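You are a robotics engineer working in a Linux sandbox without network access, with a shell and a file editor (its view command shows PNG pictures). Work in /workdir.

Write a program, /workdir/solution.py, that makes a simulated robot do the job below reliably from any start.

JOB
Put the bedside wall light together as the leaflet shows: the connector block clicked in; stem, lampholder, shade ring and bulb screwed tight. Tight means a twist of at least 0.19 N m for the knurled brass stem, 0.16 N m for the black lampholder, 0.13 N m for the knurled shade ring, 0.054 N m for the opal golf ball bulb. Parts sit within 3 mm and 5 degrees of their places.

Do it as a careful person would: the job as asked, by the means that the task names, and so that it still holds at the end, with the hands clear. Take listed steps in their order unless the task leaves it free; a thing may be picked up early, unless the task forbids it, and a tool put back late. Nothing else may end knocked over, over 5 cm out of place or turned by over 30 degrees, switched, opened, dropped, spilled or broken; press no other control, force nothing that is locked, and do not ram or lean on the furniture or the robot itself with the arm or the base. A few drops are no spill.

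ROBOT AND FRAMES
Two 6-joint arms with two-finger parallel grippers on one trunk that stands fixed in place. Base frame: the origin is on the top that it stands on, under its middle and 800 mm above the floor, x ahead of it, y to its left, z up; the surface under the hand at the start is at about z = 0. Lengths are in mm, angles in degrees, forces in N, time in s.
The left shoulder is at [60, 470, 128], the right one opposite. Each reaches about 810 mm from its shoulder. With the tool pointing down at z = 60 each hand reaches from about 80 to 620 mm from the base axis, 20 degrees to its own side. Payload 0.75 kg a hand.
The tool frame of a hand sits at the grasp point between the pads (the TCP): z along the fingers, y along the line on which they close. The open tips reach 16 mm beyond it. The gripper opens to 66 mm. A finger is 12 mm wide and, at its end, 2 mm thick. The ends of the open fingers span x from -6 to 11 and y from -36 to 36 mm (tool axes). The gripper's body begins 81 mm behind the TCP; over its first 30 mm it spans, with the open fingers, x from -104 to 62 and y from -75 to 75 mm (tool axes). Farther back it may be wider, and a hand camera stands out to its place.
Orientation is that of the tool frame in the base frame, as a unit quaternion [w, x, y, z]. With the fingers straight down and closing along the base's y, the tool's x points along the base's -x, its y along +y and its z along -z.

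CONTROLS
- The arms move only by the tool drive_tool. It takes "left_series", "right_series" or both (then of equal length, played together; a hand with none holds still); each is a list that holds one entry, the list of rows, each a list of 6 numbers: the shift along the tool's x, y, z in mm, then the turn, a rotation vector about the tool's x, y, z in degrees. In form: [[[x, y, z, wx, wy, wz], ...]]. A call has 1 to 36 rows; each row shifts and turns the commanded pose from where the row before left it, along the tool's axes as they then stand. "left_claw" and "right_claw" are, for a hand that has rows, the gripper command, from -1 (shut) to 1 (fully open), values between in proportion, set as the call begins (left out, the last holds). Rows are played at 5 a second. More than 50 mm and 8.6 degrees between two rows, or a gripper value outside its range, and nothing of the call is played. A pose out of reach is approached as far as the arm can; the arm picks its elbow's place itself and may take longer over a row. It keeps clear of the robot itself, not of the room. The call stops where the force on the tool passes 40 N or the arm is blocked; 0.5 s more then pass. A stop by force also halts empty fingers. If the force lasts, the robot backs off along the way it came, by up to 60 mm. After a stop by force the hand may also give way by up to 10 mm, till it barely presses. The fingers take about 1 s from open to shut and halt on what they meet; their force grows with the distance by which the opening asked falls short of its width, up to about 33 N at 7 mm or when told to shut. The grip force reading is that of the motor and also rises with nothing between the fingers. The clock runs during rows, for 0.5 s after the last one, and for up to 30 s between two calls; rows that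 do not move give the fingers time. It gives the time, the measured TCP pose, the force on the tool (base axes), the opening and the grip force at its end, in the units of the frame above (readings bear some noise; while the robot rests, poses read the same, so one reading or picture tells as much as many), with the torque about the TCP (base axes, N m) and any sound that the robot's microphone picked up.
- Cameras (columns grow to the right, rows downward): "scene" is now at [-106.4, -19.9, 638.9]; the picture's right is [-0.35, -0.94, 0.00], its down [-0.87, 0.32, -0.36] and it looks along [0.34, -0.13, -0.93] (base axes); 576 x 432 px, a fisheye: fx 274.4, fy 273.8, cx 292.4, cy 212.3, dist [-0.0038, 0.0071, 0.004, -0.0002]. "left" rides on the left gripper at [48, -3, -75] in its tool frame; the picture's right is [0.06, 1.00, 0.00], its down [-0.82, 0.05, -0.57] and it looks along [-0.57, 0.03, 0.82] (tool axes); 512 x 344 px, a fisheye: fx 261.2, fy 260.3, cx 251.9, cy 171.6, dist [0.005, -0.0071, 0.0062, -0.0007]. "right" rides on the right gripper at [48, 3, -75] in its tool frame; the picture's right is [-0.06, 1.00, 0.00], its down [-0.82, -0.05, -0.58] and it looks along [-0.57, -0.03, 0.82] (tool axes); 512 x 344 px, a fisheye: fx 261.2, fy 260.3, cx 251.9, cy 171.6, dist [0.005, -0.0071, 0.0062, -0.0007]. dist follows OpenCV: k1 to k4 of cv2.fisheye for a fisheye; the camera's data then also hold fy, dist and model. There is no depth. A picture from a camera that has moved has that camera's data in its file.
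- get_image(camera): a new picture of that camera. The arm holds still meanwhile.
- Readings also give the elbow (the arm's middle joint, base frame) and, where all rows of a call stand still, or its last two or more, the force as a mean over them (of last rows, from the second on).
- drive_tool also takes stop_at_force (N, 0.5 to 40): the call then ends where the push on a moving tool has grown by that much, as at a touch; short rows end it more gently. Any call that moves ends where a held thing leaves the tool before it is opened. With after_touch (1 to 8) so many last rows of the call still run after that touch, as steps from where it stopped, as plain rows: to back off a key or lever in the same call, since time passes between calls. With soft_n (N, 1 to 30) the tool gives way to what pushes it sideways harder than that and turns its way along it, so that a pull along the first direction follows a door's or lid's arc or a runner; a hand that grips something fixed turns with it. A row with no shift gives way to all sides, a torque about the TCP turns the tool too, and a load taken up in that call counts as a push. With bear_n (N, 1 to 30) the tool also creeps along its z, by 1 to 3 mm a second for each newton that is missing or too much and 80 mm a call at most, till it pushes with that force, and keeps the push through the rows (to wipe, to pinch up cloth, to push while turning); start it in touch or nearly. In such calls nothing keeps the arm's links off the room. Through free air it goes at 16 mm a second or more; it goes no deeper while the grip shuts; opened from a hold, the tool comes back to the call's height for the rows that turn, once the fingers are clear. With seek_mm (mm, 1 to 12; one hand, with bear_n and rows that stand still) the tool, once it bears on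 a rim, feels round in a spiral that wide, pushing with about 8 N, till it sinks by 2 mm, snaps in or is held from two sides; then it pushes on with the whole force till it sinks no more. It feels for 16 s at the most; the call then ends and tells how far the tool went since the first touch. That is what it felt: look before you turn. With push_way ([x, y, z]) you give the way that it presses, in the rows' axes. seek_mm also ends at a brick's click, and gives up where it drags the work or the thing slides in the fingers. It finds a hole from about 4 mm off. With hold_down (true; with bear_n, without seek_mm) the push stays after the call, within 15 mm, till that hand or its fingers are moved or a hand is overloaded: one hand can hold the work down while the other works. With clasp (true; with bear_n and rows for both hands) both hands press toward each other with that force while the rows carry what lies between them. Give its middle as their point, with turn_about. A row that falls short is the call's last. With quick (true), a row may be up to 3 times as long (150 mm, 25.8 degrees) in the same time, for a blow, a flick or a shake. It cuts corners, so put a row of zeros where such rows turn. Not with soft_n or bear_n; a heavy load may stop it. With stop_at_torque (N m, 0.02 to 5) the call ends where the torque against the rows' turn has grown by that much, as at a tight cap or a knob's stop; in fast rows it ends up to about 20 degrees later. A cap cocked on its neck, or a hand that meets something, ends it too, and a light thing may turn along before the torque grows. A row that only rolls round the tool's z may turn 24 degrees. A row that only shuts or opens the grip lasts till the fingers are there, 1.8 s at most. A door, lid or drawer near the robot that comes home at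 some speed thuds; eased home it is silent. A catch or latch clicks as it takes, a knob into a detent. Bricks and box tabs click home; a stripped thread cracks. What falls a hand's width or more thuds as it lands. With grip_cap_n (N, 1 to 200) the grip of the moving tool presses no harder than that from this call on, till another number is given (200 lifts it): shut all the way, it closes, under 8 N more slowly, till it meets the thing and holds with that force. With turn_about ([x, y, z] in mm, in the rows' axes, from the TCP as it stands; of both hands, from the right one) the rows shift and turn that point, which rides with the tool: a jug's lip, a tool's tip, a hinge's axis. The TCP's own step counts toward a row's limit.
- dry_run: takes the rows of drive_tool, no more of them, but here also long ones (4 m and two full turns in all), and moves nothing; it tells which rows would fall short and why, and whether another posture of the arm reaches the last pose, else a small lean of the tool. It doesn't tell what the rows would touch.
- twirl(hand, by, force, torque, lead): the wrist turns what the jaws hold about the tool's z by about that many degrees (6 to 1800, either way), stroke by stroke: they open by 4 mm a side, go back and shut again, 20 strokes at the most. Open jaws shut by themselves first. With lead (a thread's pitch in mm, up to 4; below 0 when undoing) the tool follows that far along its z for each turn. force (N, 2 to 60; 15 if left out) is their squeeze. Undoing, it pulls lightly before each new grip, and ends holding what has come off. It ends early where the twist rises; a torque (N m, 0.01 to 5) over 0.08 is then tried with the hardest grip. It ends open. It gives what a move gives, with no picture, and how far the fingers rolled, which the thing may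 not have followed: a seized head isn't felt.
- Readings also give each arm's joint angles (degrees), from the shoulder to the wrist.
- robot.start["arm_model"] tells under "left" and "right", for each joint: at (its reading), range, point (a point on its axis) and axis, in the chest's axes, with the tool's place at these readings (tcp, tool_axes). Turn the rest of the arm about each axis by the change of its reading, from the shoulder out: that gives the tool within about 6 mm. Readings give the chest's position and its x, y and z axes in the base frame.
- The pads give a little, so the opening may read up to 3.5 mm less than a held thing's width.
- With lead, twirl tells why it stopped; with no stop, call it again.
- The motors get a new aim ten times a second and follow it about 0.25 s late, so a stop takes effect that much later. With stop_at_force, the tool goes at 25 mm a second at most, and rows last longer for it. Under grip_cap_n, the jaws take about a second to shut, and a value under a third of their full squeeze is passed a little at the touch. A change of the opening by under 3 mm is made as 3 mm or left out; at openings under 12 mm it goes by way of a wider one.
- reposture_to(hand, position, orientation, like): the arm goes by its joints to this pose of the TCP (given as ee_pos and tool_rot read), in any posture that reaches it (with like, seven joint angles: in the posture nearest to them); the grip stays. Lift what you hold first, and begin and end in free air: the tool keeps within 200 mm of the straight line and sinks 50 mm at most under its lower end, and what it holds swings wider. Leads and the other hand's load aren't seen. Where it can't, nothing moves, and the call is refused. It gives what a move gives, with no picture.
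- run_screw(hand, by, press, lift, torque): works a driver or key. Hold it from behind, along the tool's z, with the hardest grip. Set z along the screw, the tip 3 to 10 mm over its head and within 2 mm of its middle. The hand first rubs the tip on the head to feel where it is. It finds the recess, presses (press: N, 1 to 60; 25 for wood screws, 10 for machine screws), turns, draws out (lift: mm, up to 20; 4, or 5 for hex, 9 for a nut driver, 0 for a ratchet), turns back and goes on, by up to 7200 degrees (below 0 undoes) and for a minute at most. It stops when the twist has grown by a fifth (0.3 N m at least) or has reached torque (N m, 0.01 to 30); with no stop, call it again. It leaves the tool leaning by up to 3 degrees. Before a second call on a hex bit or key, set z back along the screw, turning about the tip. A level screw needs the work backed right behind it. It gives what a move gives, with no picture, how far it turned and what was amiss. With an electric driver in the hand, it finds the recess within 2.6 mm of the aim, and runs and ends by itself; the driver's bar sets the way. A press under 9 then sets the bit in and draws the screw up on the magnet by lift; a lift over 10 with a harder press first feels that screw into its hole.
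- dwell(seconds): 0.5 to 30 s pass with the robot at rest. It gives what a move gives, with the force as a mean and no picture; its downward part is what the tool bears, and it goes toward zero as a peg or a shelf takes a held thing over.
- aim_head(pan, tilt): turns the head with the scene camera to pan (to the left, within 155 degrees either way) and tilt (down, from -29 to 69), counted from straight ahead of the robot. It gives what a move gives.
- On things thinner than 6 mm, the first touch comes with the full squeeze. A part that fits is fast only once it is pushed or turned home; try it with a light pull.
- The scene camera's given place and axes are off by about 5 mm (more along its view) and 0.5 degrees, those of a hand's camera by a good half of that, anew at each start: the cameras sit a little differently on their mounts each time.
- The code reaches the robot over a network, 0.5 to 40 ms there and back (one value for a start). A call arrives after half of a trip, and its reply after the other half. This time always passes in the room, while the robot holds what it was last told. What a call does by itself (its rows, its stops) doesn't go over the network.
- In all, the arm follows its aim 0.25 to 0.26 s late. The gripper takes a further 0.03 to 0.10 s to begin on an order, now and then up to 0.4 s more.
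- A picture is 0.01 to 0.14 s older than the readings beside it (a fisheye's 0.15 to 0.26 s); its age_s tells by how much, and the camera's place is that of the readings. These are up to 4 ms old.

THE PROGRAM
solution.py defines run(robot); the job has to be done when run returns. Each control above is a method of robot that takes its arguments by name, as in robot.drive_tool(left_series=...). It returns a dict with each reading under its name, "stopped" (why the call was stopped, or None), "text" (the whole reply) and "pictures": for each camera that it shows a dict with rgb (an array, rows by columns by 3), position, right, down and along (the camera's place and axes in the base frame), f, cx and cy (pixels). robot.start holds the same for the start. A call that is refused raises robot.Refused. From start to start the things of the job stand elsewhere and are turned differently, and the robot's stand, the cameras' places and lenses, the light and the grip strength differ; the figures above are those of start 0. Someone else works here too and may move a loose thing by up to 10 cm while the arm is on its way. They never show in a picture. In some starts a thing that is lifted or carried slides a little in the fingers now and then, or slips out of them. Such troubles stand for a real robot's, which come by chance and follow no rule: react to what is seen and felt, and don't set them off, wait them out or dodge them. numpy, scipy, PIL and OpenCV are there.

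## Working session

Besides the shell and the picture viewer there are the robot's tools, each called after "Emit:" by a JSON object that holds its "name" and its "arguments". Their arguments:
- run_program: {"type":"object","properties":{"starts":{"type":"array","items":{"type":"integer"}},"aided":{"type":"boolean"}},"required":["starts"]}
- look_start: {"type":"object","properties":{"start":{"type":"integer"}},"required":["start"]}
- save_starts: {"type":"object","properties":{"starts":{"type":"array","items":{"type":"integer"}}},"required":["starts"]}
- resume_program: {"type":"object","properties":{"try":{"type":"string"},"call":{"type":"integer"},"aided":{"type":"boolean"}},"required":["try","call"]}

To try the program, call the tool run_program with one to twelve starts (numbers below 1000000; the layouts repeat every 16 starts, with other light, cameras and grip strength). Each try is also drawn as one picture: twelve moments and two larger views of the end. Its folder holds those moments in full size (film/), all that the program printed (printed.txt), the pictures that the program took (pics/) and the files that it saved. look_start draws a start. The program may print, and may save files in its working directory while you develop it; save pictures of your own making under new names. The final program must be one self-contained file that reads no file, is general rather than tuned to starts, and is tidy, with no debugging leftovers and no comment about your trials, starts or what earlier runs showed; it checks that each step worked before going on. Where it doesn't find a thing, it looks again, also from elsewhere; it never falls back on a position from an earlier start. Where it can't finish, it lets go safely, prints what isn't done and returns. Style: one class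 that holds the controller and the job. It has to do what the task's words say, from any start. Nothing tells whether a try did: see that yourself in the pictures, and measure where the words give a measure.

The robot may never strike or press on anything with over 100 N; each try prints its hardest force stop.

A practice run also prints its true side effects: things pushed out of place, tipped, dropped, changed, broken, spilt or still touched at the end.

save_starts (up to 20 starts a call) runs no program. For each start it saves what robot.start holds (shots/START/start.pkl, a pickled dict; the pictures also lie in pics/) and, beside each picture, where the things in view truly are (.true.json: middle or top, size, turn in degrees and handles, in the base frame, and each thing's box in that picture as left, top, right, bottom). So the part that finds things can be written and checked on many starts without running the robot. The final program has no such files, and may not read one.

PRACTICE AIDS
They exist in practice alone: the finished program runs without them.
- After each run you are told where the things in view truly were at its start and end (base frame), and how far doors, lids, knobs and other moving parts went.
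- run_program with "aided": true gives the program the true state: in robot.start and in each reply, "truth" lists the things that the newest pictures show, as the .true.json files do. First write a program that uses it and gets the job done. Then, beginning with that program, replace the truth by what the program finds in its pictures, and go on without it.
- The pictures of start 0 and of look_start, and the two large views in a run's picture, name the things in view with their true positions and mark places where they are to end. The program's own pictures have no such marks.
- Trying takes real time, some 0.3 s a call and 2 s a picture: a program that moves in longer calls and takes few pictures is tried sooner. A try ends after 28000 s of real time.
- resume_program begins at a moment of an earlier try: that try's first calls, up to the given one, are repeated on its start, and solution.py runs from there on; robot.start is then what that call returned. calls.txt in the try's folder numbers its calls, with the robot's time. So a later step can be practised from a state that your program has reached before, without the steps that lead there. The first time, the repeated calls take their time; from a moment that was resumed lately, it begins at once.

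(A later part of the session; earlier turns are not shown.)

```bash
cd /workdir && cat src/a_geom.py src/b_vision.py src/c_arm.py src/d_shapes.py
```

```text
from itertools import islice, product
from types import SimpleNamespace as Record

import cv2
import numpy as np
from scipy.spatial.distance import cdist
from scipy.spatial.transform import Rotation

# ---------------------------------------------------------------- geometry

UP = np.array([0., 0., 1.])


def altered(record, **changes):
    return Record(**{**vars(record), **changes})


def rot(vector):
    """Rotation matrix of a rotation vector in degrees."""
    return cv2.Rodrigues(np.radians(np.asarray(vector, float)))[0]


def rot_vector(matrix):
    return Rotation.from_matrix(matrix).as_rotvec(degrees=True)


def unit(v):
    v = np.asarray(v, float)
    return v / (np.linalg.norm(v, axis=-1, keepdims=True) + 1e-12)


def pose(p=(0, 0, 0), R=np.eye(3)):
    T = np.eye(4)
    T[:3, :3], T[:3, 3] = R, p
    return T


def shift(x=0., y=0., z=0.):
    return pose((x, y, z))


def turn(x=0., y=0., z=0.):
    return pose(R=rot((x, y, z)))


def twist(v):
    """Pose of a six-vector: a shift and a rotation vector."""
    return pose(v[:3], rot(v[3:6]))


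def untwist(T):
    return np.r_[T[:3, 3], rot_vector(T[:3, :3])]


def inv(T):
    return pose(-T[:3, :3].T @ T[:3, 3], T[:3, :3].T)


def apply(T, points):
    return np.asarray(points, float) @ T[:3, :3].T + T[:3, 3]


def nearest_rotation(M):
    u, _, v = np.linalg.svd(M)
    return u @ v


def wrap(angle, period=360.):
    return (angle + period / 2) % period - period / 2


def heading(v):
    return np.degrees(np.arctan2(v[1], v[0]))


def angle_between(a, b):
    return np.degrees(np.arccos(np.clip(unit(a) @ unit(b), -1, 1)))


def swing(a, b):
    """The least rotation that takes direction a to direction b."""
    axis = np.cross(a, b)
    if np.linalg.norm(axis) < 1e-9:
        axis = np.cross(a, (0.6, 0.8, 0.))
    return rot(unit(axis) * angle_between(a, b))


# ------------------------------------------------------------------ solids

# How an edge shows: weights of the fall, from inside to outside, of the
# brightness, the redness and the yellowness, and of any step in brightness.
OAK = (0., 1.6, .6, 0.)
STEEL = (0., -1.6, -.6, 0.)
BRASS = (0., 0., 1., .25)
BLACK = (-1., 2., 0., 0.)
METAL = (0., 0., 0., 1.5)
HOLE = (0., 0., -1., .25)
WHITE = (1., 0., 0., 0.)
DARK = (-1., 0., 0., 0.)
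OPAL = (.4, 0., 0., 1.6)
ORANGE = (0., 1., .4, 0.)
LEVER = (1., -1., 0., 0.)
MAT = (-.4, -2., -1., 0.)
CREASE = (0., 0., 0., 1.)
NONE = (0., 0., 0., 0.)


def edge_rows(points, tangents, outward, look):
    """A row for each point of an edge: its place, tangent, outward direction and look."""
    rows = np.empty((len(points), 13))
    rows[:, :3], rows[:, 3:6], rows[:, 6:9], rows[:, 9:] = points, tangents, outward, look
    return rows


def move_edges(T, edges):
    R = T[:3, :3].T
    return np.hstack([edges[:, :3] @ R + T[:3, 3], edges[:, 3:6] @ R, edges[:, 6:9] @ R, edges[:, 9:]])


def box(low, high, look=NONE, crease=NONE, step=4., fillet=0.):
    """A box between two corners, its edges rounded by the fillet."""
    low, high = np.array(low, float), np.array(high, float)
    middle, half = (low + high) / 2, (high - low) / 2

    def distance(p):
        over = np.abs(p - middle) - half + fillet
        return np.linalg.norm(np.maximum(over, 0), axis=-1) + np.minimum(over.max(-1), 0) - fillet

    def contains(p):
        return np.all(np.abs(p - middle) < half - .15 - .35 * fillet, -1)

    def edges(eye):
        rows, axes, ends = [np.zeros((0, 13))], np.eye(3), {-1: low + fillet, 1: high - fillet}
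        for (i, j, k), a, b in product(((0, 1, 2), (1, 2, 0), (2, 0, 1)), (-1, 1), (-1, 1)):
            faces = int(a * (eye[j] - ends[a][j]) > 0) + int(b * (eye[k] - ends[b][k]) > 0)
            shows = (NONE, look, crease)[faces]
            if any(shows):
                run = np.linspace(ends[-1][i], ends[1][i], int(2 * (half[i] - fillet) / step + .01) + 2)
                foot, out = ends[a][j] * axes[j] + ends[b][k] * axes[k], a * axes[j] + b * axes[k]
                side = unit((eye - foot)[k] * axes[j] - (eye - foot)[j] * axes[k])
                foot = foot + fillet * (side * np.sign(side @ out) if faces == 1 else unit(out))
                rows.append(edge_rows(run[1:-1, None] * axes[i] + foot, axes[i], out, shows))
        return np.vstack(rows)

    def skin(spacing):
        grid = np.stack(np.meshgrid(*(np.linspace(a, b, int((b - a) / spacing) + 2) for a, b in zip(low, high))), -1)
        return grid[np.any((grid == low) | (grid == high), -1)]

    return Record(middle=middle, radius=np.linalg.norm(half),
                  distance=distance, contains=contains, edges=edges, skin=skin)


def lathed(outline, look=NONE, crease=NONE, step=3., rims=None):
    """A body turned about z from an outline of (radius, z), anticlockwise.

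    rims may give a corner of the outline its own looks, as an outer edge and as a crease;
    a crease's outside is the side that comes first in the outline.
    """
    outline = np.array(outline, float)
    sides = np.roll(outline, -1, 0) - outline
    normals = unit(sides)[:, ::-1] * (1, -1)
    low, (width, top) = outline[:, 1].min(), outline.max(0)
    grid = np.zeros((int(10 * (top - low)) + 11, int(10 * width) + 6), np.uint8)
    cv2.fillPoly(grid, [np.rint(10 * (outline - (0, low - .5))).astype(np.int32)], 1)
    grid = cv2.erode(grid, np.ones((5, 5), np.uint8)) > 0

    def distance(p):
        flat = np.stack([np.hypot(p[..., 0], p[..., 1]), p[..., 2]], -1)[..., None, :] - outline
        run = np.clip(np.sum(flat * sides, -1) / np.sum(sides ** 2, -1), 0, 1)
        return np.linalg.norm(flat - run[..., None] * sides, axis=-1).min(-1) * np.where(contains(p), -1, 1)

    def contains(p):
        row = np.clip(10 * (p[..., 2] - low + .5), 0, grid.shape[0] - 1).astype(int)
        column = np.minimum(10 * np.hypot(p[..., 0], p[..., 1]), grid.shape[1] - 1).astype(int)
        return grid[row, column]

    def edges(eye):
        rows = []
        away, bearing = np.hypot(eye[0], eye[1]) + 1e-6, np.arctan2(eye[1], eye[0])
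        for i, (r, z) in enumerate(outline):
            n0, n1, side = normals[i - 1], normals[i], sides[i]
            if r > 0:
                a = np.linspace(0, 2 * np.pi, max(12, int(2 * np.pi * r / step)), endpoint=False)
                out = np.c_[np.cos(a), np.sin(a), 0 * a]
                faces = sum((n[0] * (out @ eye - r) + n[1] * (eye[2] - z) > 0).astype(int) for n in (n0, n1))
                convex = n0[0] * n1[1] - n0[1] * n1[0] > 0
                n = np.where(faces[:, None] == 2, (n0 + n1)[::-1] * (1, -1), n0 + n1)
                looks = (rims or {}).get(i, (look if convex else NONE, crease if n0 @ n1 < .8 else NONE))
                rows.append(edge_rows(r * out + z * UP, out[:, [1, 0, 2]] * (-1, 1, 0), n[:, :1] * out + n[:, 1:] * UP,
                                      np.array((NONE,) + looks)[faces]))
            cosine = (r - n1[1] / n1[0] * (eye[2] - z)) / away if n1[0] > .1 else 2
            for way in (-1, 1) if abs(cosine) < 1 else ():
                a = bearing + way * np.arccos(cosine)
                frame = np.array([[np.cos(a), np.sin(a), 0], UP])
                run = np.linspace(0, 1, int(np.linalg.norm(side) / step + .01) + 2)[1:-1, None]
                rows.append(edge_rows((outline[i] + run * side) @ frame, unit(side) @ frame, n1 @ frame, look))
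        rows = np.vstack(rows)
        rows = rows[np.any(rows[:, 9:], 1)]
        beside = rows[:, :3] + .8 * unit(rows[:, 6:9])
        behind = beside[:, None] + unit(beside - eye)[:, None] * np.arange(1, 45, 1.5)[:, None]
        return rows[~(np.all(rows[:, 9:] == look, 1) & contains(behind).any(1))]

    def skin(spacing):
        return np.array([(r * np.cos(a), r * np.sin(a), z) for corner, side in zip(outline, sides)
                         for r, z in np.linspace(corner, corner + side, int(np.linalg.norm(side) / spacing) + 1, False)
                         for a in np.linspace(0, 2 * np.pi, 4 * int(1.6 * r / spacing) + 4, False)])

    return Record(middle=np.array([0, 0, (low + top) / 2]), radius=np.hypot(width, (top - low) / 2),
                  distance=distance, contains=contains, edges=edges, skin=skin)


def in_sight(points, bodies):
    """Which points the camera sees past the bodies, each given as (solids, pose in the camera's frame)."""
    seen = np.ones(len(points), bool)
    rays, far = unit(points), np.linalg.norm(points, axis=1)
    spread = np.linspace(0, 1, 70) ** 1.5
    for solids, T in bodies:
        for solid in solids:
            middle = apply(T, solid.middle)
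            closest = rays @ middle
            half = np.sqrt(np.clip(solid.radius ** 2 - middle @ middle + closest ** 2, 0, None))
            near, end = np.maximum(closest - half, 0), np.minimum(closest + half, far - .5)
            test = np.flatnonzero(seen & (end > near))
            if len(test):
                depth = end[test, None] - spread * (end - near)[test, None]
                seen[test] = ~solid.contains(apply(inv(T), rays[test, None] * depth[..., None])).any(1)
    return seen


# ---------------------------------------------------------------- pictures

def develop(data):
    """A fisheye picture with its lens, split into brightness, redness and yellowness."""
    axes = np.array([data['right'], data['down'], data['along']], float).T
    rgb = cv2.GaussianBlur(data['rgb'].astype(np.float32), (0, 0), .6)
    r, g, b = cv2.split(np.log(cv2.GaussianBlur(rgb, (0, 0), .5) + 10))
    return Record(focal=np.array([data['f'], data['fy']]), centre=np.array([data['cx'], data['cy']]),
                  dist=np.array(data['dist']), given=pose(data['position'], nearest_rotation(axes)),
                  rgb=rgb, tones=np.dstack([(r + g + b) / 3, r - g, g - b]),
                  size=np.array(r.shape[::-1]), hidden=np.zeros(r.shape, np.uint8))


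def stretch(picture, angle):
    a, k = angle * angle, picture.dist
    return 1 + a * (k[0] + a * (k[1] + a * (k[2] + a * k[3])))


def project(picture, points):
    """Pixels of points that are given in the camera's frame."""
    radius = np.hypot(points[..., 0], points[..., 1]) + 1e-9
    angle = np.minimum(np.arctan2(radius, points[..., 2]), 1.6)
    scale = angle * stretch(picture, angle) / radius
    return points[..., :2] * scale[..., None] * picture.focal + picture.centre


def rays_of(picture, pixels):
    m = (np.asarray(pixels, float) - picture.centre) / picture.focal
    angle = radius = np.hypot(m[..., 0], m[..., 1]) + 1e-9
    for _ in range(5):
        angle = radius / stretch(picture, angle)
    return np.concatenate([m * (np.sin(angle) / radius)[..., None], np.cos(angle)[..., None]], -1)


def sample(image, pixels):
    grid = pixels.reshape(len(pixels), -1, 2).astype(np.float32)
    values = cv2.remap(image, grid, None, cv2.INTER_LINEAR, borderMode=cv2.BORDER_REPLICATE)
    return values.reshape(pixels.shape[:-1] + image.shape[2:])


def shown(picture, pixels):
    """Which pixels lie in the picture and are not hidden by the robot."""
    inside = np.all((pixels > 3) & (pixels < picture.size - 4), -1)
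    inside &= np.linalg.norm((pixels - picture.centre) / picture.focal, axis=-1) < 1.03
    at = np.clip(np.rint(pixels).astype(int), 0, picture.size - 1)
    return inside & (picture.hidden[at[..., 1], at[..., 0]] == 0)


def marks(picture, edges):
    """Pixels and outward normals of edges that are given in the camera's frame."""
    at = project(picture, edges[:, :3])
    normal = unit(project(picture, edges[:, :3] + .1 * edges[:, 3:6]) - at)[:, ::-1] * (1, -1)
    outward = project(picture, edges[:, :3] + .1 * edges[:, 6:9]) - at
    return at, normal * np.where(np.sum(normal * outward, 1) < 0, -1, 1)[:, None]


def profiles(image, at, normal, steps):
    along = normal[:, ::-1] * (1, -1)
    line = at[:, None] + steps[None, :, None] * normal[:, None]
    return sum(sample(image, line + side * along[:, None]) for side in (-1.3, 0, 1.3)) / 3


def response(fall, look):
    return np.sum(fall * look[..., :3], -1) + np.abs(fall[..., 0]) * look[..., 3]


def find_edges(picture, at, normal, look, reach):
    """How far along each normal its edge lies, and how clearly it shows."""
    steps = np.arange(-reach - 1.5, reach + 1.75, .5)
    tones = profiles(picture.tones, at, normal, steps)
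    strength = response(tones[:, :-4] - tones[:, 4:], look[:, None])
    steps, before, here, after = steps[3:-3], strength[:, :-2], strength[:, 1:-1], strength[:, 2:]
    peaks = np.where((here >= before) & (here > after), here, 0)
    best = np.argmax(np.sqrt(np.clip(peaks, 0, .5)) * np.exp(-.5 * (steps / reach) ** 2), 1)
    pick = np.arange(len(at)), best
    bend = np.minimum(before[pick] - 2 * here[pick] + after[pick], -1e-6)
    offset = steps[best] + np.clip(.25 * (before[pick] - after[pick]) / bend, -.5, .5)
    steps = np.arange(-2.5, 2.75, .5)
    colours = profiles(picture.rgb, at + offset[:, None] * normal, normal, steps)
    slope = np.sum(np.diff(colours, axis=1) * unit(colours[:, -1] - colours[:, 0])[:, None], -1)
    slope = np.clip(slope, 0, None) ** 2 + 1e-6
    offset += np.clip(slope @ (steps[1:] - .25) / slope.sum(1), -1, 1)
    return offset, np.clip((peaks[pick] - .03) / .12, 0, 1)


def visible_edges(picture, solids, T, others=()):
    """The edges of a body that show in the picture, in the body's frame; T is its pose in the camera's."""
    edges = np.vstack([solid.edges(inv(T)[:3, 3]) for solid in solids])
    edges = edges[shown(picture, project(picture, apply(T, edges[:, :3])))]
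    return edges[in_sight(apply(T, edges[:, :3]), [(solids, T)] + list(others))]


def fit_edges(sights, spread, reaches=(8, 5, 3, 2, 2), x=None):
    """Fits bodies to the edges in pictures.

    A sight is (picture, solids, place, others): place(x) is the pose of the solids in the
    camera's frame and others are the bodies that may hide them.  The unknowns x are
    expected near zero, within spread.  Support counts the points that lie on an edge.
    """
    spread = np.asarray(spread, float)
    x = np.zeros(len(spread)) if x is None else np.array(x, float)
    for reach in reaches:
        slopes, offsets, weights = [np.zeros((0, len(x)))], [np.zeros(0)], [np.zeros(0)]
        for picture, solids, place, others in sights:
            T = place(x)
            edges = visible_edges(picture, solids, T, others)
            if len(edges):
                at, normal = marks(picture, move_edges(T, edges))
                offset, clear = find_edges(picture, at, normal, edges[:, 9:], reach)
                nudged = np.array([apply(place(x + d), edges[:, :3]) for d in .01 * np.eye(len(x))])
                slopes.append(100 * np.sum((project(picture, nudged) - at) * normal, -1).T)
                offsets.append(offset)
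                weights.append(clear)
        A, b, clear = np.vstack(slopes), np.concatenate(offsets), np.concatenate(weights)
        step = np.zeros(len(x))
        for width in reach * np.array([1., .7, .5, .4, .4, .4]):
            w = clear / (1 + ((b - A @ step) / width) ** 2) ** 2
< truncated lines 347-471 >
...l truly is, in the bench's frame, when the motors read q."""
    faults = arm.faults if faults is None else faults
    return true_base(arm, faults) @ forward(arm, q + joint_faults(arm, q, faults))[0]


def true_mount(arm, faults=None):
    return arm.mount @ twist((arm.faults if faults is None else faults)[6:12])


def motor_angles(arm, T):
    """What the motors read when the tool truly is at T in the bench's frame."""
    q = backward(arm, inv(true_base(arm, arm.faults)) @ T)
    return q - joint_faults(arm, q, arm.faults)


def camera_slopes(arm, q):
    """The hand camera's pose, and how it changes with each of the arm's faults."""
    poses = [true_tool(arm, q, f) @ true_mount(arm, f)
             for f in arm.faults + np.vstack([0 * FAULTS, .01 * np.eye(len(FAULTS))])]
    change = inv(poses[0]) @ np.array(poses[1:])
    return poses[0], 100 * np.vstack([change[:, :3, 3].T, np.degrees(change[:, [2, 0, 1], [1, 2, 0]]).T])


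def calibrate(arm):
    """Fits the arm's faults to what its pictures have shown of the lamp."""
    for _ in range(2):
        normal, pull = arm.prior[1], arm.prior[1] @ arm.prior[0]
        for sighting in arm.sightings:
            camera, slopes = camera_slopes(arm, sighting.q)
            normal = normal + slopes.T @ sighting.weight @ slopes
            pull = pull + slopes.T @ sighting.weight @ (untwist(inv(camera) @ sighting.camera) + slopes @ arm.faults)
        arm.doubt = np.linalg.inv(normal)
        arm.faults = arm.doubt @ pull


def unsureness(arm, q, doubt):
    """By how much the lamp may lie off where the hand's camera expects it."""
    camera, slopes = camera_slopes(arm, q)
    lever = np.hstack([np.eye(3), np.radians(np.cross(np.eye(3), apply(inv(camera), PLATE_TOP * UP))).T]) @ slopes
    return np.sqrt(np.linalg.eigvalsh(lever @ doubt @ lever.T)[-1])


def shove(by):
    """The doubt about an arm's faults that comes of the lamp being pushed by some millimetres."""
    play = np.zeros(len(FAULTS))
    play[[12, 13, 17]] = by, by, .4 * by
    return np.diag(play ** 2)


def loosen(arm, by):
    """Allows for the lamp having been pushed since the arm last saw it."""
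    arm.doubt = arm.doubt + shove(by)
    arm.prior, arm.sightings, arm.sighted = (arm.faults, np.linalg.inv(arm.doubt)), [], False


def blurred(weight, scatter):
    """The weight of a measurement that has this scatter besides."""
    return np.linalg.solve(np.eye(6) + weight * np.square(scatter), weight)


def lag(arm, q, ways):
    """By how much each joint trails its command when it has last turned these ways."""
    shoulder, elbow = burden(arm, q)
    sag = np.array([0, 1.2 * shoulder, .25 * elbow, 0, 0, 0])
    friction = np.array([.18, .45 + .6 * abs(shoulder), .35, .15, .15, .2])
    return sag - friction * ways


def play_of(arm, q, command):
    """How hard each joint is pulled against its friction, from -1 to 1."""
    rest = lag(arm, q, 0)
    return np.clip((q - command - rest) / (lag(arm, q, 1) - rest), -1, 1)


def paced(arm, path, speed, ease=True):
    """Joint angles for each row along a path; at speed 1 a row is 30 mm or 5.4 degrees long."""
    fine = [path[0]]
    for a, b in zip(path, path[1:]):
        fine += list(np.linspace(a, b, int(np.abs(b - a).max() / 2) + 2)[1:])
    tools = [forward(arm, q)[0] for q in fine]
    steps = np.array([untwist(inv(a) @ b) for a, b in zip(tools, tools[1:])])
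    lengths = np.max([np.linalg.norm(steps[:, :3], axis=1) / 30, np.linalg.norm(steps[:, 3:], axis=1) / 5.4,
                      np.abs(np.diff(fine, axis=0)).max(1) / 7], axis=0)
    run = np.r_[0, np.cumsum(lengths / speed + 1e-9)]
    rows = np.ones(int(run[-1]) + 1)
    if ease and run[-1] > .3:
        rows = np.r_[.4, np.ones(int(run[-1])), .5, .2]
    at = np.cumsum(rows) / rows.sum() * run[-1]
    return list(np.array([np.interp(at, run, column) for column in np.transpose(fine)]).T)


def line(arm, a, b):
    """Joint angles along the straight way between two true poses of the tool."""
    change = untwist(inv(a) @ b)
    count = int(max(np.linalg.norm(change[:3]) / 12, np.linalg.norm(change[3:]) / 5)) + 1
    return [motor_angles(arm, a @ twist(change * (i + 1) / count)) for i in range(count)]


# ------------------------------------------------------------------- bench

# The bench's frame has its origin on the table under the middle of the pattress.
MAT_TOP, PLATE_TOP, NIPPLE_TOP, COVER_TOP = 12., 32.1, 67.5, 56.
BOARD = box((-140, -360, 0), (140, 360, MAT_TOP), MAT, step=10)
PATTRESS = box((-45.3, -80.35, MAT_TOP), (45.3, 80.35, 30.5), OAK, fillet=3.5)
PLATE = box((-23.65, -54.95, 31.6), (23.65, 54.95, PLATE_TOP), STEEL, step=3)
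NIPPLE = lathed([(0, 32), (4.3, 32), (4.3, 51), (4.75, 51.5), (4.75, NIPPLE_TOP), (0, NIPPLE_TOP)], BRASS, step=2)
BENCH = [BOARD, PATTRESS, PLATE, NIPPLE]

# The cover in its place, and what stands out of the shade: the lampholder's barrel, later with the ring on it.
HOOD = box((-28, -59.8, COVER_TOP - 26), (28, 59.8, COVER_TOP), BRASS)
CROWN = [(13.6, 148), (12.6, 149), (0, 149)]
BARREL = lathed([(0, 122), (13.6, 122)] + CROWN, DARK, step=1.5, rims={1: (NONE, NONE)})
COLLAR = lathed([(0, 123.3), (21.65, 123.3), (21.65, 135.1), (13.6, 135.1)] + CROWN, DARK, step=1.5)
CLIPS = (20.5, 47.9)
DOWN = np.diag([-1., 1., -1.])

# The corner blocks round the pattress, and the wooden stand for the bulb.
FIXTURES = [box((x, y, MAT_TOP), (x + 37, y + 37, 23)) for x in (-56, 19) for y in (-91, 54)]
FIXTURES += [box((60 - x, -325 - y, MAT_TOP), (60 + x, -325 + y, 28.5)) for x, y in ((14, 9), (9, 14))]


# ------------------------------------------------------------------- parts

# A colour has the look of its outline, the least tint of a part, and limits: sums that it keeps positive,
# with weights for the brightness, the redness and the yellowness beyond the mat's, and a constant.
BRASSY = Record(look=BRASS, least=.3, limits=[(0, -9, 10, -1.2), (0, 15, 0, -.6)])
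INKY = Record(look=BLACK, least=.67, limits=[(-5, 0, 0, -2), (0, 0, -10, 2), (0, 16, 0, .8)])
MILKY = Record(look=WHITE, least=-1, limits=[(8, -22, 0, -.7), (6, 0, 0, -.6), (0, 40, 0, -1)])
RUDDY = Record(look=ORANGE, least=0, limits=[(4, 16, -4.8, -4.1)])


def pinches(width, heights, tilts, spin=0., point=(2, 0, 10), cost=0., roll=0.):
    """Holds across a part's middle: from above at tilt 0, else tilted about the line of the jaws.

    The point of the tool's frame comes to lie on the part's axis at each of the heights.
    """
    hand = pose(R=DOWN) @ turn(z=roll) @ inv(pose(point))
    return [Record(tool=shift(z=height) @ turn(z=spin) @ turn(y=tilt) @ hand,
                   width=width, slant=0, cost=cost + abs(tilt) / 15 + rank + (tilt < 0))
            for rank, height in enumerate(heights) for tilt in sorted({t * way for t in tilts for way in (-1, 1)})]


def endwise(length):
    """Holds on the two ends of a round part."""
    return [Record(tool=shift(z=length / 2) @ turn(x=side) @ shift(-2, 0, -10), width=length, slant=0, cost=10)
            for side in (-90, 90)]


def make_part(name, colour, solids, seat, entry, holds, rests, odd=(), thread=None, spare=(), spins=24, squeeze=200,
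              bite=3, above=None, watched=0, fickle=.22, ball=0, perches=(), landmarks=(HOOD,)):
    """A part's own frame has its origin in the middle of its foot, and z upward when it is fitted.

    From above, it comes straight down to its seat. It first meets the lamp at entry, and has
    gone in once it sinks by its bite. Its holds serve to fit it, and the spare ones only to
    move it about. It mostly lies in its rests, seldom in the odd ones, and in its perches if
    it falls onto the lamp. Where it shows badly to the hand that holds it, it is watched at
    this angle from the vertical. A slide in the fingers that hardly shows counts only if it
    fits better by fickle. Where most of it is a ball, ball is the height of that ball's
    middle. Its landmarks show where the lamp is once it has been fitted.
    """
    skin = np.vstack([solid.skin(max(1.1, solids[0].radius / 32)) for solid in solids])
    coarse = np.vstack([solid.skin(11) for solid in solids])
    middle = UP * skin[:, 2].max() / 2
    return Record(name=name, colour=colour, solids=solids, seat=seat, entry=entry, holds=holds, rests=rests,
                  odd=list(odd), thread=thread, spare=list(spare), squeeze=squeeze, bite=bite, watched=watched,
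                  fickle=fickle, ball=ball, above=above or entry + 14, landmarks=[PATTRESS, *landmarks],
                  perches=[turn(z=bearing) @ T for bearing in range(0, 360, 15) for T in perches], round=spins > 2,
                  spins=[turn(z=360 * i / spins) for i in range(spins)], skin=skin, middle=middle,
                  radius=np.linalg.norm(skin - middle, axis=1).max(), balls=np.c_[coarse, np.zeros(len(coarse))],
                  pose=None, leads=[], failures=[], taker=None, secured=False, fitted=False)


def make_thread(pitch, tight, width, height, squeeze, depth=10):
    """A thread, the twists at which it is snug and tight, and the light hold along its axis that turns it."""
    return Record(pitch=pitch, snug=min(.05, .55 * tight), tight=tight, squeeze=squeeze,
                  hold=pinches(width, [height], [0], point=(0, 0, depth))[0])


def make_parts():
    """The parts in the leaflet's order."""
    level, steep, over = (0, 15, 30, 45, 60), (15, 30, 40, 50, 60, 70), (90, 105, 120, 135, 150, 165, 180)
    any_tilt, arc = (15, 30, 45, 55, 65, 75, 85), np.radians(np.arange(-15, 90, 15))
    globe = [(0, 19), (7.2, 19), (11, 24), (13.6, 30), (15.9, 36), (19.2, 42),
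             *zip(22.6 * np.cos(arc), 54 + 22.6 * np.sin(arc)), (0, 76.6)]
    rim = [Record(tool=shift(61, 0, 20.5) @ turn(y=tilt) @ turn(z=side) @ pose(R=DOWN) @ shift(-3, 0, -14),
                  width=3, slant=.83, cost=(60 - tilt) / 2) for tilt in (58, 55, 52) for side in (-90, 90)]
    stem, holder = make_thread(1.5, .19, 24.5, 24, 14), make_thread(1.5, .16, 27, 36, 10)
    ring, bulb = make_thread(2.2, .13, 43, 14, 7), make_thread(2.6, .054, 45, 54, 5, depth=4)
    skewed = [hold for roll, depth in product((-32, 32), (9, 12))
              for hold in pinches(45, (54,), (55, 75, 90), point=(2, 0, depth), cost=depth - 5, roll=roll)]
    levers = [box((x - 2.2, -7.1, 13.4), (x + 2.2, 7.1, 14.1), LEVER, step=2.5) for x in (-7, 0, 7)]
    return [
        make_part('connector block', RUDDY, [box((-12, -9, 0), (12, 9, 13.7), ORANGE, step=2)] + levers,
                  shift(0, np.mean(CLIPS), PLATE_TOP) @ turn(z=90), 5, pinches(18, (10.5, 12), level[:3]),
                  [(0, 0)], [(90, 0), (0, 90), (180, 0)], spins=2, bite=1.5, landmarks=BENCH[2:],
                  spare=pinches(18, (10,), (45, 60)) + pinches(24, (11,), level, 90)
                  + pinches(18, (7,), (45, 60) + over, point=(2, 0, 15.5), cost=2)
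                  + pinches(24, (7,), (45, 60) + over, 90, point=(2, 0, 15.5), cost=2)),
        make_part('brass cover', BRASSY,
                  [box((-59.8, -28, 0), (59.8, 28, 26), BRASS),
                   lathed([(0, 25), (5.2, 25), (5.2, 26), (0, 26)], step=2, rims={2: (HOLE, HOLE)})],
                  shift(z=COVER_TOP - 26) @ turn(z=90), 12.5, pinches(56, (16,), level), [(0, 0)], spins=2,
                  above=51, spare=pinches(56, (20, 25), level[:3], cost=2)),
        make_part('stem', BRASSY,
                  [lathed([(0, 0), (12.1, 0), (12.1, 39.5), (4.15, 39.5), (4.15, 55), (0, 55)], BRASS, step=2,
                          rims={2: (BRASS, CREASE), 4: (BRASS, CREASE)})],
                  shift(z=COVER_TOP), 11.5, [stem.hold], [(0, 0), (0, 90)], [], stem,
                  pinches(24.5, (24,), steep) + pinches(24.5, (20, 30, 10), over[:2], cost=2) + endwise(55),
                  bite=2.4, fickle=.45, perches=[shift(6, 0, COVER_TOP + 12.1) @ turn(y=90)]),
        make_part('cup', BRASSY,
                  [lathed([(5.8, .5), (21.7, .5), (21.7, 16), (18.9, 16), (18.9, 3), (5.8, 3)], BRASS, step=2,
                          rims={3: (CREASE, CREASE)})],
                  shift(z=96), 15, pinches(44, (10.5, 12.5), level), [(0, 0)], [(0, 90), (0, 180)],
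                  spare=pinches(44, (6,), over) + endwise(16),
                  perches=[shift(38, 0, COVER_TOP + 8) @ turn(y=y) @ shift(z=-8) for y in (0, 180)]),
        make_part('lampholder', INKY,
                  [lathed([(0, 0), (14.7, 0), (14.7, 17.9), (19.9, 17.9), (19.9, 21.2), (14, 21.2), (14, 49.4),
                           (13.2, 50.2), (0, 50.2)], BLACK, step=2)],
                  shift(z=99), 12, [holder.hold], [(0, 0), (0, 102)], [(0, 75), (0, 180)], holder,
                  pinches(27, (34, 38), steep) + pinches(39, (19.5,), (50, 60, 70) + over, cost=4) + endwise(50),
                  bite=2),
        make_part('shade', MILKY,
                  [lathed([(15.4, 0), (24, 0), (70, 21.8), (68.2, 22.1), (68.2, 24.2), (24, 1.7), (15.4, 1.7)],
                          rims={3: (NONE, WHITE), 4: (WHITE, NONE), 6: (WHITE, DARK)})],
                  shift(z=120), 29, rim, [(0, 0)], bite=6, watched=35, landmarks=[HOOD, BARREL]),
        make_part('shade ring', INKY,
                  [lathed([(14.4, 1), (21.6, 1), (21.6, 12.9), (14.4, 12.9)], BLACK, step=2,
                          rims={3: (BLACK, CREASE)})],
                  shift(z=122.2), 27, [ring.hold], [(0, 0), (0, 30)], [(0, 90)], ring,
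                  pinches(43, (10, 12), level) + endwise(13), landmarks=[HOOD, COLLAR],
                  perches=[shift(r, 0, z) @ turn(y=y) for r, z, y in ((36, 129, -24), (14, 140, 55), (6, 140, 32))]),
        make_part('bulb', MILKY,
                  [lathed(globe, OPAL, step=2),
                   lathed([(0, 0), (3.3, 0), (6.3, 3), (6.3, 19), (0, 19)], METAL, step=2)],
                  shift(z=132), 17, [bulb.hold] + pinches(45, (54,), any_tilt, point=(2, 0, 5))
                  + pinches(45, (54,), any_tilt, point=(3, 0, 10), cost=4), [(0, 73), (0, 60), (0, 92)], [(0, 0)], bulb,
                  pinches(45, (54,), over[:2], point=(3, 0, 10)) + skewed, squeeze=15, bite=6, watched=65, ball=54,
                  perches=[shift(36, 0, 153) @ turn(z=yaw) @ turn(y=-90) @ shift(z=-54) for yaw in (-70, 0, 70)])]


def underside(part, T):
    """The height of the part's lowest point."""
    return np.min(part.skin @ T[2, :3]) + T[2, 3]


def resting(part, rest, yaw, x, y, ground):
    """The part's pose when it lies in one of its rests with its middle over x, y."""
    T = shift(x, y) @ turn(z=yaw) @ turn(*rest) @ shift(*-part.middle)
    return shift(z=ground - underside(part, T)) @ T


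def nudged(T, pivot, x):
    """The pose T, shifted and turned about a pivot along the outer frame's axes."""
    return pose(pivot + x[:3], rot(x[3:6])) @ shift(*-pivot) @ T


def squared(part, T):
    """The same pose of a round part, spun so that its y lies level."""
    return T @ turn(z=heading(-T[2, :2])) if part.round and abs(T[2, 2]) < .995 else T


def tilt_of(T):
    return angle_between(T[:3, 2], UP)
```

```bash
cd /workdir && cat src/m_motion.py src/n_look.py
```

```text
def demand(condition, trouble):
    """Breaks off the present step unless the condition holds."""
    if not condition:
        raise RuntimeError(trouble)


class Fitter:
    """Puts the wall light together."""

    def __init__(self, robot):
        self.robot = robot
        self.arms = [make_arm(robot.start, hand) for hand in ('left', 'right')]
        self.parts = make_parts()
        self.block, self.cover, _, _, _, self.shade, _, _ = self.parts
        self.scenery, self.phantoms, self.landmarks, self.sounds = [], [], BENCH, []
        self.note(robot.start)

    # -------------------------------------------------------------- motion

    def note(self, reply):
        self.reply = reply
        self.sounds.append(str(reply.get('heard', '')))
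        for arm in self.arms:
            arm.q, arm.opening = read_joints(arm, reply), reply[arm.hand + '_opening']

    def send(self, arm, commands, opening=None, **options):
        """Plays commands for the joints as rows for the tool; tells whether all were played."""
        arm.parked = False
        for first in range(0, len(commands), 36):
            aims = [forward(arm, q)[0] for q in [arm.command] + commands[first:first + 36]]
            call = {arm.hand + '_series': [[untwist(inv(a) @ b).round(5).tolist() for a, b in zip(aims, aims[1:])]]}
            if opening is not None:
                call[arm.hand + '_claw'] = float(np.clip(opening / 33 - 1, -1, 1))
            self.note(self.robot.drive_tool(**call, **options))
            if self.reply['stopped'] or 'out of reach' in self.reply['text']:
                arm.command = arm.q - (0 if self.reply['stopped'] else lag(arm, arm.q, 0))
                return False
            arm.command = commands[first:first + 36][-1]
        return True

    def follow(self, arm, path, speed=1., still=1, free=True, **options):
        """Leads the joints along a path of angles, commanding each ahead by its lag."""
        ways, here, commands = play_of(arm, arm.q, arm.command), arm.q, []
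        for q in paced(arm, [arm.q] + list(path), speed):
            ways = np.clip(ways + (q - here) / .04, -1, 1)
            last, ahead, here = (commands or [arm.command])[-1], limited(arm, q - lag(arm, q, ways)), q
            commands += paced(arm, [last, ahead], 1.55, ease=False)
        done = self.send(arm, commands + commands[-1:] * still, **options)
        if done and free:
            ways = np.where(np.abs(ways) == 1, ways, play_of(arm, arm.q, arm.command))
            arm.command = arm.command + .7 * (arm.q - lag(arm, arm.q, ways) - arm.command)
        return done

    def tool(self, arm):
        return true_tool(arm, arm.q)

    def other(self, arm):
        return self.arms[arm is self.arms[0]]

    def bodies(self, but=None):
        return [(part.solids, part.pose) for part in self.parts if part.pose is not None and part is not but]

    def obstacles(self, arm, but=None):
        """What an arm keeps clear of, with the other arm parked or else about to lower what it holds."""
        other = self.other(arm)
        claim = bulk(other, other.q, (0, 25)) if other.held else bulk(other, other.home)
        return self.scenery + self.phantoms + self.bodies(but) + [(MAST, true_base(arm, arm.faults)), claim]

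    def clearance(self, arm, path, bodies, hand):
        return gap(np.vstack([arm_balls(arm, q, hand) for q in path]), bodies)

    def route(self, arm, goal):
        """A free path to the goal.

        It is straight, or higher, or has the arm drawn in or swung round the mast's front; where
        none of these is free, the best of them is bent at random till it is.
        """
        hand, other = hand_balls(arm.opening), self.other(arm)
        bodies = self.obstacles(arm, arm.held) + [bulk(other, other.q)]
        if arm.held:
            hand = np.vstack([hand, move_balls(arm.grip, arm.held.balls)])
        ends = [(balls[:, :3], gaps(balls, bodies, 14)) for balls in (arm_balls(arm, q, hand) for q in (arm.q, goal))]

        def lack(via):
            """How far a path falls short of the least room, and of the wanted; both are less near a tight end."""
            balls = np.array([arm_balls(arm, q, hand) for q in paced(arm, [arm.q] + via + [goal], .6, ease=False)])
            rooms = gaps(np.vstack(balls), bodies, 14).reshape(balls.shape[:2])
            wanted = np.min([room - 1.5 + .15 * np.linalg.norm(balls[..., :3] - at, axis=-1) for at, room in ends], 0)
            return max(0, np.max(np.minimum(wanted, 4) - 2 - rooms)), np.max(np.minimum(wanted, 12) - rooms)

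        def raised(q, height):
            lifted = motor_angles(arm, shift(z=height) @ true_tool(arm, q)) if height else q
            near = slack(arm, lifted) > -5 and abs(lifted - q).max() < 90
            return limited(arm, lifted) if near else q - (0, height / 8, 0, 0, 0, 0)

        def level(height):
            return [raised(q, max(0, height - true_tool(arm, q)[2, 3])) for q in (arm.q, goal)]

        def folded(q, share):
            return q + share * (arm.home - q) * (0, 1, 1, 1, 1, 0)

        def swung(q, by):
            return np.r_[min(arm.q[0], goal[0]) - by, q[1:]]

        def jostled(q):
            other = q + dice.normal(size=6) * dice.choice((0, 3, 10))
            return limited(arm, other) if slack(arm, other) > min(0, slack(arm, q)) else q

        levels = [level(height) for height in (0, 90, 120, 160, 200, 250, 290)]
        vias = levels + [[a, folded(a, share), folded(b, share), b] for share in (.3, .6, 1) for a, b in levels[::2]]
        vias += [[a, swung(a, by), swung(b, by), b] for by in (0, 8, 16) for a, b in levels[::2]]
        best, dice = (np.inf, np.inf, []), np.random.default_rng(0)
        for count in range(len(vias) + 400):
            if best[1] <= 0 or best[0] <= 0 and count >= len(vias):
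                break
            via = vias[count] if count < len(vias) else [jostled(q) for q in best[2]]
            best = min(best, (*lack(via), via), key=lambda way: way[:2])
        demand(best[0] <= 0, 'the arm has no free way')
        return best[2] + [goal]

    def travel(self, arm, goal):
        if not self.other(arm).held:
            self.park(self.other(arm))
        demand(self.follow(arm, self.route(arm, goal), .8 if arm.held else 1.3), 'the arm was stopped on its way')

    def park(self, arm):
        if not arm.parked:
            demand(self.follow(arm, self.route(arm, arm.home), 1.4), 'the arm was stopped on its way back')
            arm.parked = True

    def slide(self, arm, goal, speed=.3, **options):
        """Moves the tool straight to a pose."""
        path = line(arm, self.tool(arm), goal)
        demand(slack(arm, path[-1]) > -4 and np.abs(np.diff([arm.q] + path, axis=0)).max() < 30, 'out of reach')
        return self.follow(arm, path, speed, **options)

    def settle(self, arm, goal, within=.7, tries=6, point=(0, 0, 0)):
        """Corrects the tool's pose till a point that rides with it is where the goal has it."""
        for _ in range(tries):
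            miss = apply(self.tool(arm), point) - apply(goal, point)
            if np.linalg.norm(miss * (1, 1, .5)) < within and angle_between(self.tool(arm)[:3, 0], goal[:3, 0]) < 1.5:
                break
            demand(self.slide(arm, goal, .4), 'the hand met something')

    def roll(self, arm, angle, pace, still=0, **options):
        """Rolls the hand clockwise, or back, to an angle of the wrist, by so many degrees a row."""
        goal = np.r_[arm.command[:5], arm.sense * angle]
        rows = int(abs(goal[5] - arm.command[5]) / pace) + 1
        return self.send(arm, list(np.linspace(arm.command, goal, rows + 1)[1:]) + [goal] * still, **options)

    def spread(self, arm, opening):
        self.send(arm, [arm.command] * 4, opening, grip_cap_n=200)

    def shut(self, arm, squeeze):
        """Shuts the fingers, and waits till they press."""
        self.send(arm, [arm.command] * (8 if squeeze >= 8 else 12), 0, grip_cap_n=squeeze)
        for _ in range(4):
            if self.reply[arm.hand + '_grasp_force'] < .6 * min(squeeze, 20):
                self.send(arm, [arm.command] * 3)

    # -------------------------------------------------------------- seeing

    def aim_head(self, pan, tilt):
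        self.note(self.robot.aim_head(pan=pan, tilt=tilt))
        self.note(self.robot.dwell(seconds=.5))

    def overview(self):
        """A picture from the head, with the arms out of its way."""
        for arm in self.arms:
            self.park(arm)
        picture = develop(self.robot.get_image(camera='scene')['pictures']['scene'])
        picture.pose = self.arms[0].base @ picture.given
        for arm in self.arms:
            hide_balls(picture, arm_balls(arm, arm.q, hand_balls(66)))
        if self.scenery:
            view = inv(picture.pose)
            others = [(solids, view @ T) for solids, T in self.bodies()]
            fit = fit_edges([(picture, BENCH[:3], lambda x: view @ twist(x), others)],
                            (6, 6, 6, .5, .5, 1), (4, 3, 2, 2))
            picture.pose = inv(twist(fit.x)) @ picture.pose
        return picture

    def snap(self, arm):
        """A picture from a hand, with the place that it was taken from."""
        picture = develop(self.robot.get_image(camera=arm.hand)['pictures'][arm.hand])
        picture.arm, picture.q = arm, backward(arm, picture.given @ inv(arm.mount))
        hide_fingers(picture, true_mount(arm), arm.opening)
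        if arm.held:
            arm.held.pose = true_tool(arm, picture.q) @ arm.grip
        sight_lamp(arm, picture, self.landmarks, self.bodies() + [(FIXTURES, np.eye(4))])
        return picture

    def viewpoint(self, arm, point, distance, yaws=range(-180, 180, 30), tilts=(0, 15, 30, 45), unlike=(),
                  across=False, slope=None):
        """The handiest free posture in which the hand's camera sees the point past the fingers, or None.

        unlike holds the places of earlier views that this one is to differ from; across asks
        for a low view across the pattress, in which the lamp stands out against the mat; slope
        is the wanted angle between the view and the vertical.
        """
        toward = heading(apply(arm.base, arm.shoulder) - point)
        hand, bodies, choices = hand_balls(66), self.obstacles(arm), []
        for yaw, tilt, lean in product(yaws, tilts, (0, -30, 30)):
            T = turn(z=toward + lean) @ turn(y=tilt) @ turn(z=yaw - toward - lean) @ pose(R=DOWN)
            T[:3, 3] = point - apply(T @ arm.mount, distance * unit((0, -.35, 1)))
            q, eye = motor_angles(arm, T), apply(T, arm.mount[:3, 3])
            if slack(arm, q) > 3:
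                alike = sum(max(0, 45 - angle_between(eye - point, place - point)) for place in unlike)
                awkward = tilt / 12 + abs(q[5] - arm.q[5]) / 70 + abs(q[3]) / 40
                sideways = min(.8, abs(eye[0] - point[0]) / (eye[2] - point[2])) if across else -abs(lean) / 30
                steep = 0 if slope is None else abs(angle_between(eye - point, UP) - slope)
                choices.append((awkward + alike / 4 + steep / 3 - 10 * sideways, len(choices), q, eye))
        screens = [body for body in bodies if gap(np.r_[point, 0][None], [body]) > 18 and hasattr(body[0][0], 'edges')]
        for _, _, q, eye in sorted(choices):
            if self.clearance(arm, [q], bodies, hand) > 15 \
                    and in_sight(point[None] - eye, [(solids, shift(*-eye) @ T) for solids, T in screens])[0]:
                return q
        return None

    def look_at(self, point, distance, arm=None, first=None, **options):
        """A picture of a point from the given arm, or else from the first or the nearest one that can take it."""
        nearest = sorted(self.arms, key=lambda a: (a is not first, np.linalg.norm(apply(a.base, a.shoulder) - point)
                                                   + 120 * a.parked))
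        for scale, arm in product((1, 1.25, 1.6), [arm] if arm else nearest):
            q = self.viewpoint(arm, np.array(point, float), scale * distance, **options)
            if q is not None:
                self.travel(arm, q)
                return self.snap(arm)
        return None

    def find_bench(self):
        """Draws the arms in, and finds the pattress on its board with the head's camera."""
        for arm in self.arms:
            demand(self.follow(arm, [np.r_[arm.q[0], arm.home[1:5], arm.q[5]]], 1.3, opening=66), 'an arm is blocked')
        for pan, tilt in ((0, 60), (-25, 55), (25, 55), (0, 45)):
            self.aim_head(pan, tilt)
            bench = find_pattress(self.overview())
            if bench is not None:
                break
        demand(bench is not None, 'the pattress is nowhere to be seen')
        for arm in self.arms:
            arm.base = inv(bench)
        self.scenery = KEEP_OUT + [(BENCH + FIXTURES, np.eye(4))]

    def learn_arms(self):
        """Looks at the pattress from several sides, which tells how each arm differs from its readings."""
        clips = {-1: [0], 1: [0]}
        for arm in self.arms[::-1]:
            views = [(0, (15, 30, 45)), (-70, (0, 10, 20, 35)), (70, (30, 40)), (140, (10, 25, 40)), (30, (45, 35)),
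                     (90, (0, 10, 20, 35)), (-30, (40, 50)), (-110, (20, 35)), (110, (45, 55)), (50, (15, 25))]
            for yaw, tilts in views:
                picture = self.look_at((0, 0, PLATE_TOP), 190, arm, yaws=[-arm.side * yaw], tilts=tilts)
                for side in clips if picture and len(arm.sightings) > 1 else ():
                    clips[side] += clip_contrast(picture, side)
                if len(arm.sightings) >= 6:
                    break
            demand(len(arm.sightings) >= 4, f'the {arm.hand} hand can not make out the pattress')
        self.block.seat[1, 3] *= max(clips, key=lambda side: np.mean(clips[side]))
        self.landmarks = BENCH[1:]

    def track_lamp(self, arm):
        """Makes sure that the arm has seen the lamp since it was last touched."""
        for count, yaws in enumerate((range(-180, 180, 30), (60, 90, 120), (-60, -90, -120), (-30, 0, 30))):
            if not arm.sighted and self.shade.fitted and count % 2 == 0:
                self.look_at((0, 0, 140), 140, arm, yaws=yaws, slope=25)
            if not arm.sighted:
                self.look_at((0, 55 * arm.side, 32), 170, arm, yaws=yaws, tilts=(15, 30, 45, 60))
            if arm.sighted:
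                return
            loosen(arm, 2.5)
        raise RuntimeError('the pattress can not be made out')

    def touched(self):
        for arm in self.arms:
            if arm.sightings:
                loosen(arm, 1.5)

    def ground(self, x, y):
        """The height of what a thing at x, y would lie on."""
        if self.cover.fitted and abs(x) < 28 and abs(y) < 60:
            return COVER_TOP
        return PLATE_TOP if abs(x) < 42 and abs(y) < 77 else MAT_TOP * on_board(x, y)

    def contrast(self, part, T):
        """How much of its usual outline a part shows at T: brass shows less on brass."""
        return .72 if part.colour is BRASSY and self.ground(*apply(T, part.middle)[:2]) == COVER_TOP else 1.

    def search(self, picture, part, near=None, settled=None):
        """Where a picture seems to show a part; settled are the parts whose poses are to be trusted."""
        settled = [p for p in (self.parts if settled is None else settled) if p is not part and p.pose is not None]
        known = [NIPPLE.skin(1.5)] + [apply(p.pose, p.skin) for p in settled if p.colour is part.colour]
        others = [(p.solids, p.pose) for p in settled] + [([PATTRESS], np.eye(4))]
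        return [fit for fit in search(picture, part, np.vstack(known), others, self.ground, near)
                if gap(move_balls(fit.pose, part.balls), TOOLS) > (-20 if part.ball else -8)]

    def survey(self):
        """Looks where the loose parts lie; one that doesn't show keeps the place where it was last seen."""
        picture, settled = self.overview(), [part for part in self.parts if part.fitted]
        for large in (True, False):
            loose = [part for part in self.parts if not part.fitted and (part.radius > 50) == large]
            finds = [(fit, part) for part in loose for fit in self.search(picture, part, settled=settled)]
            for part in loose:
                part.leads = []
            for fit, part in sorted(finds, key=lambda find: -find[0].score):
                middle = apply(fit.pose, part.middle)
                if fit.score > .35 and all(np.linalg.norm(middle - apply(p.pose, p.middle)) > 22 for p in settled):
                    part.leads.append(middle)
                    if len(part.leads) == 1 and fit.score > .56:
                        part.pose = fit.pose
                        settled.append(part)

    def screens(self, part):
        return self.bodies(part) + [([PATTRESS], np.eye(4))]

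    def fit_part(self, part, pictures, T, spread, reaches=(5, 3, 2, 2)):
        return fit_part(part, pictures, T, spread, self.screens(part), reaches)

    def guesses(self, picture, part, near):
        """Poses near a point in which the picture seems to show the part, the one last known among them."""
        guesses = [fit.pose for fit in self.search(picture, part, near)[:2] if fit.score > .45]
        if part.pose is not None and np.linalg.norm(apply(part.pose, part.middle) - near) < 20:
            fit = max((self.fit_part(part, [picture], part.pose, LOOSELY, reaches)
                       for reaches in ((5, 3, 2, 2), (12, 8, 5, 3, 2, 2))), key=lambda f: f.merit)
            if fit.share > .5 * self.contrast(part, fit.pose):
                guesses.append(fit.pose)
        return guesses

    def locate(self, part, near):
        """Looks for a part near a point from two sides, and measures its pose; tells whether it is there."""
        eyes, pictures, blanks = [], [], 0
        for _ in range(5):
            picture = self.look_at(near, 125 + part.radius, unlike=eyes[-2:], first=part.taker)
            guesses = self.guesses(picture, part, near) if picture else []
            blanks += not guesses
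            if not picture or blanks == 2:
                break
            eyes.append(picture.pose[:3, 3])
            if not guesses:
                continue
            pictures, near = pictures[-1:] + [picture], apply(guesses[0], part.middle)
            fit = max((self.fit_part(part, pictures, T, LOOSELY) for T in guesses), key=lambda f: f.merit)
            fit = self.steadied(part, pictures, reaimed(part, pictures, fit, self.screens(part), 180))
            coloured = any(has_colour(picture, part, fit.pose, self.screens(part)) for picture in pictures)
            if coloured and fit.share > .55 * self.contrast(part, fit.pose) and fit.support > 12 * len(pictures):
                part.pose, near = squared(part, fit.pose), apply(fit.pose, part.middle)
                if len(pictures) == 2:
                    self.measure_neighbours(part, pictures)
                    return True
        return False

    def steadied(self, part, pictures, fit):
        """The fit, or that of the part stood level on a face, where that is about as good."""
        up, middle = fit.pose[2, :3], apply(fit.pose, part.middle)
        face = max([sign * axis for sign in (1, -1) for axis in np.eye(3)[2 * part.round:]], key=up.dot)
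        T = nudged(fit.pose, middle, np.r_[0, 0, 0, rot_vector(swing(fit.pose[:3, :3] @ face, UP))])
        drop = underside(part, T) - self.ground(*middle[:2])
        if angle_between(up, face) > 15 or abs(drop) > 4:
            return fit
        level = self.fit_part(part, pictures, shift(z=-drop) @ T, (3, 3, .4, .01, .01, 5), (3, 2, 2))
        return level if level.share > fit.share - .05 else fit

    def measure_neighbours(self, part, pictures):
        for other in self.parts:
            if other is not part and not other.fitted and other.pose is not None \
                    and np.linalg.norm(other.pose[:3, 3] - part.pose[:3, 3]) < part.radius + other.radius + 50:
                fit = self.fit_part(other, pictures, other.pose, (4, 4, 2, 3, 3, 8), (6, 4, 3, 2))
                if fit.share > .55 and fit.support > 25:
                    other.pose = fit.pose

    def find(self, part):
        """Finds a part: where it was left, else where the head sees it, else by going over the bench."""
        if part.leads is None and self.locate(part, apply(part.pose, part.middle)):
            return
        self.survey()
        places = part.leads[:3] + ([] if part.pose is None else [apply(part.pose, part.middle)])
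        for i, near in enumerate(places):
            if all(np.linalg.norm(near - earlier) > 40 for earlier in places[:i]) and self.locate(part, near):
                return
        part.pose = None
        if self.inspect(part) or part.pose is not None and self.locate(part, apply(part.pose, part.middle)):
            return
        part.pose = None
        for y, x in product((-470, -320, -160, 0, 160, 310), (70, -90)):
            picture = self.look_at((x, y, 20), 250)
            for fit in self.search(picture, part)[:2] if picture else ():
                if fit.score > .5 and self.locate(part, apply(fit.pose, part.middle)):
                    return
        raise RuntimeError('it is nowhere to be seen')

    def look_on(self, arm):
        """A picture of what one hand holds from the other hand, which stays where it is if it is out already."""
        part, other = arm.held, self.other(arm)
        picture = self.snap(other) if not other.parked else \
            self.look_at(part.pose[:3, 3], 125 + part.radius, other, tilts=(20, 35, 50, 65), slope=part.watched)
        demand(picture, 'the other hand can not watch it')
        hide_fingers(picture, inv(self.tool(arm)) @ picture.pose, arm.opening, 4)
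        return picture

    def measure_held(self, arm, watched=False):
        """Finds how the held part sits in the fingers; the shade, which they show edge-on, only when watched."""
        part = arm.held
        part.pose = self.tool(arm) @ arm.grip
        pictures = ([] if part is self.shade else [self.snap(arm)]) + ([self.look_on(arm)] if watched else [])
        if pictures:
            view = inv(self.tool(arm))
            fit = fit_held(part, [altered(picture, pose=view @ picture.pose) for picture in pictures], arm.grip,
                           [(solids, view @ T) for solids, T in self.bodies(part)])
            demand(fit.share > .25 or fit.count < 12, 'it has slid in the fingers')
            swung = angle_between(fit.pose[:3, 2], arm.grip[:3, 2])
            slid = np.linalg.norm(apply(fit.pose @ inv(arm.grip), PINCH) - PINCH)
            part.pose, arm.grip = inv(view) @ fit.pose, fit.pose
            demand(swung < 28, 'it has swung round in the fingers')
            demand(slid < 13, 'it has slid too far in the fingers')
```

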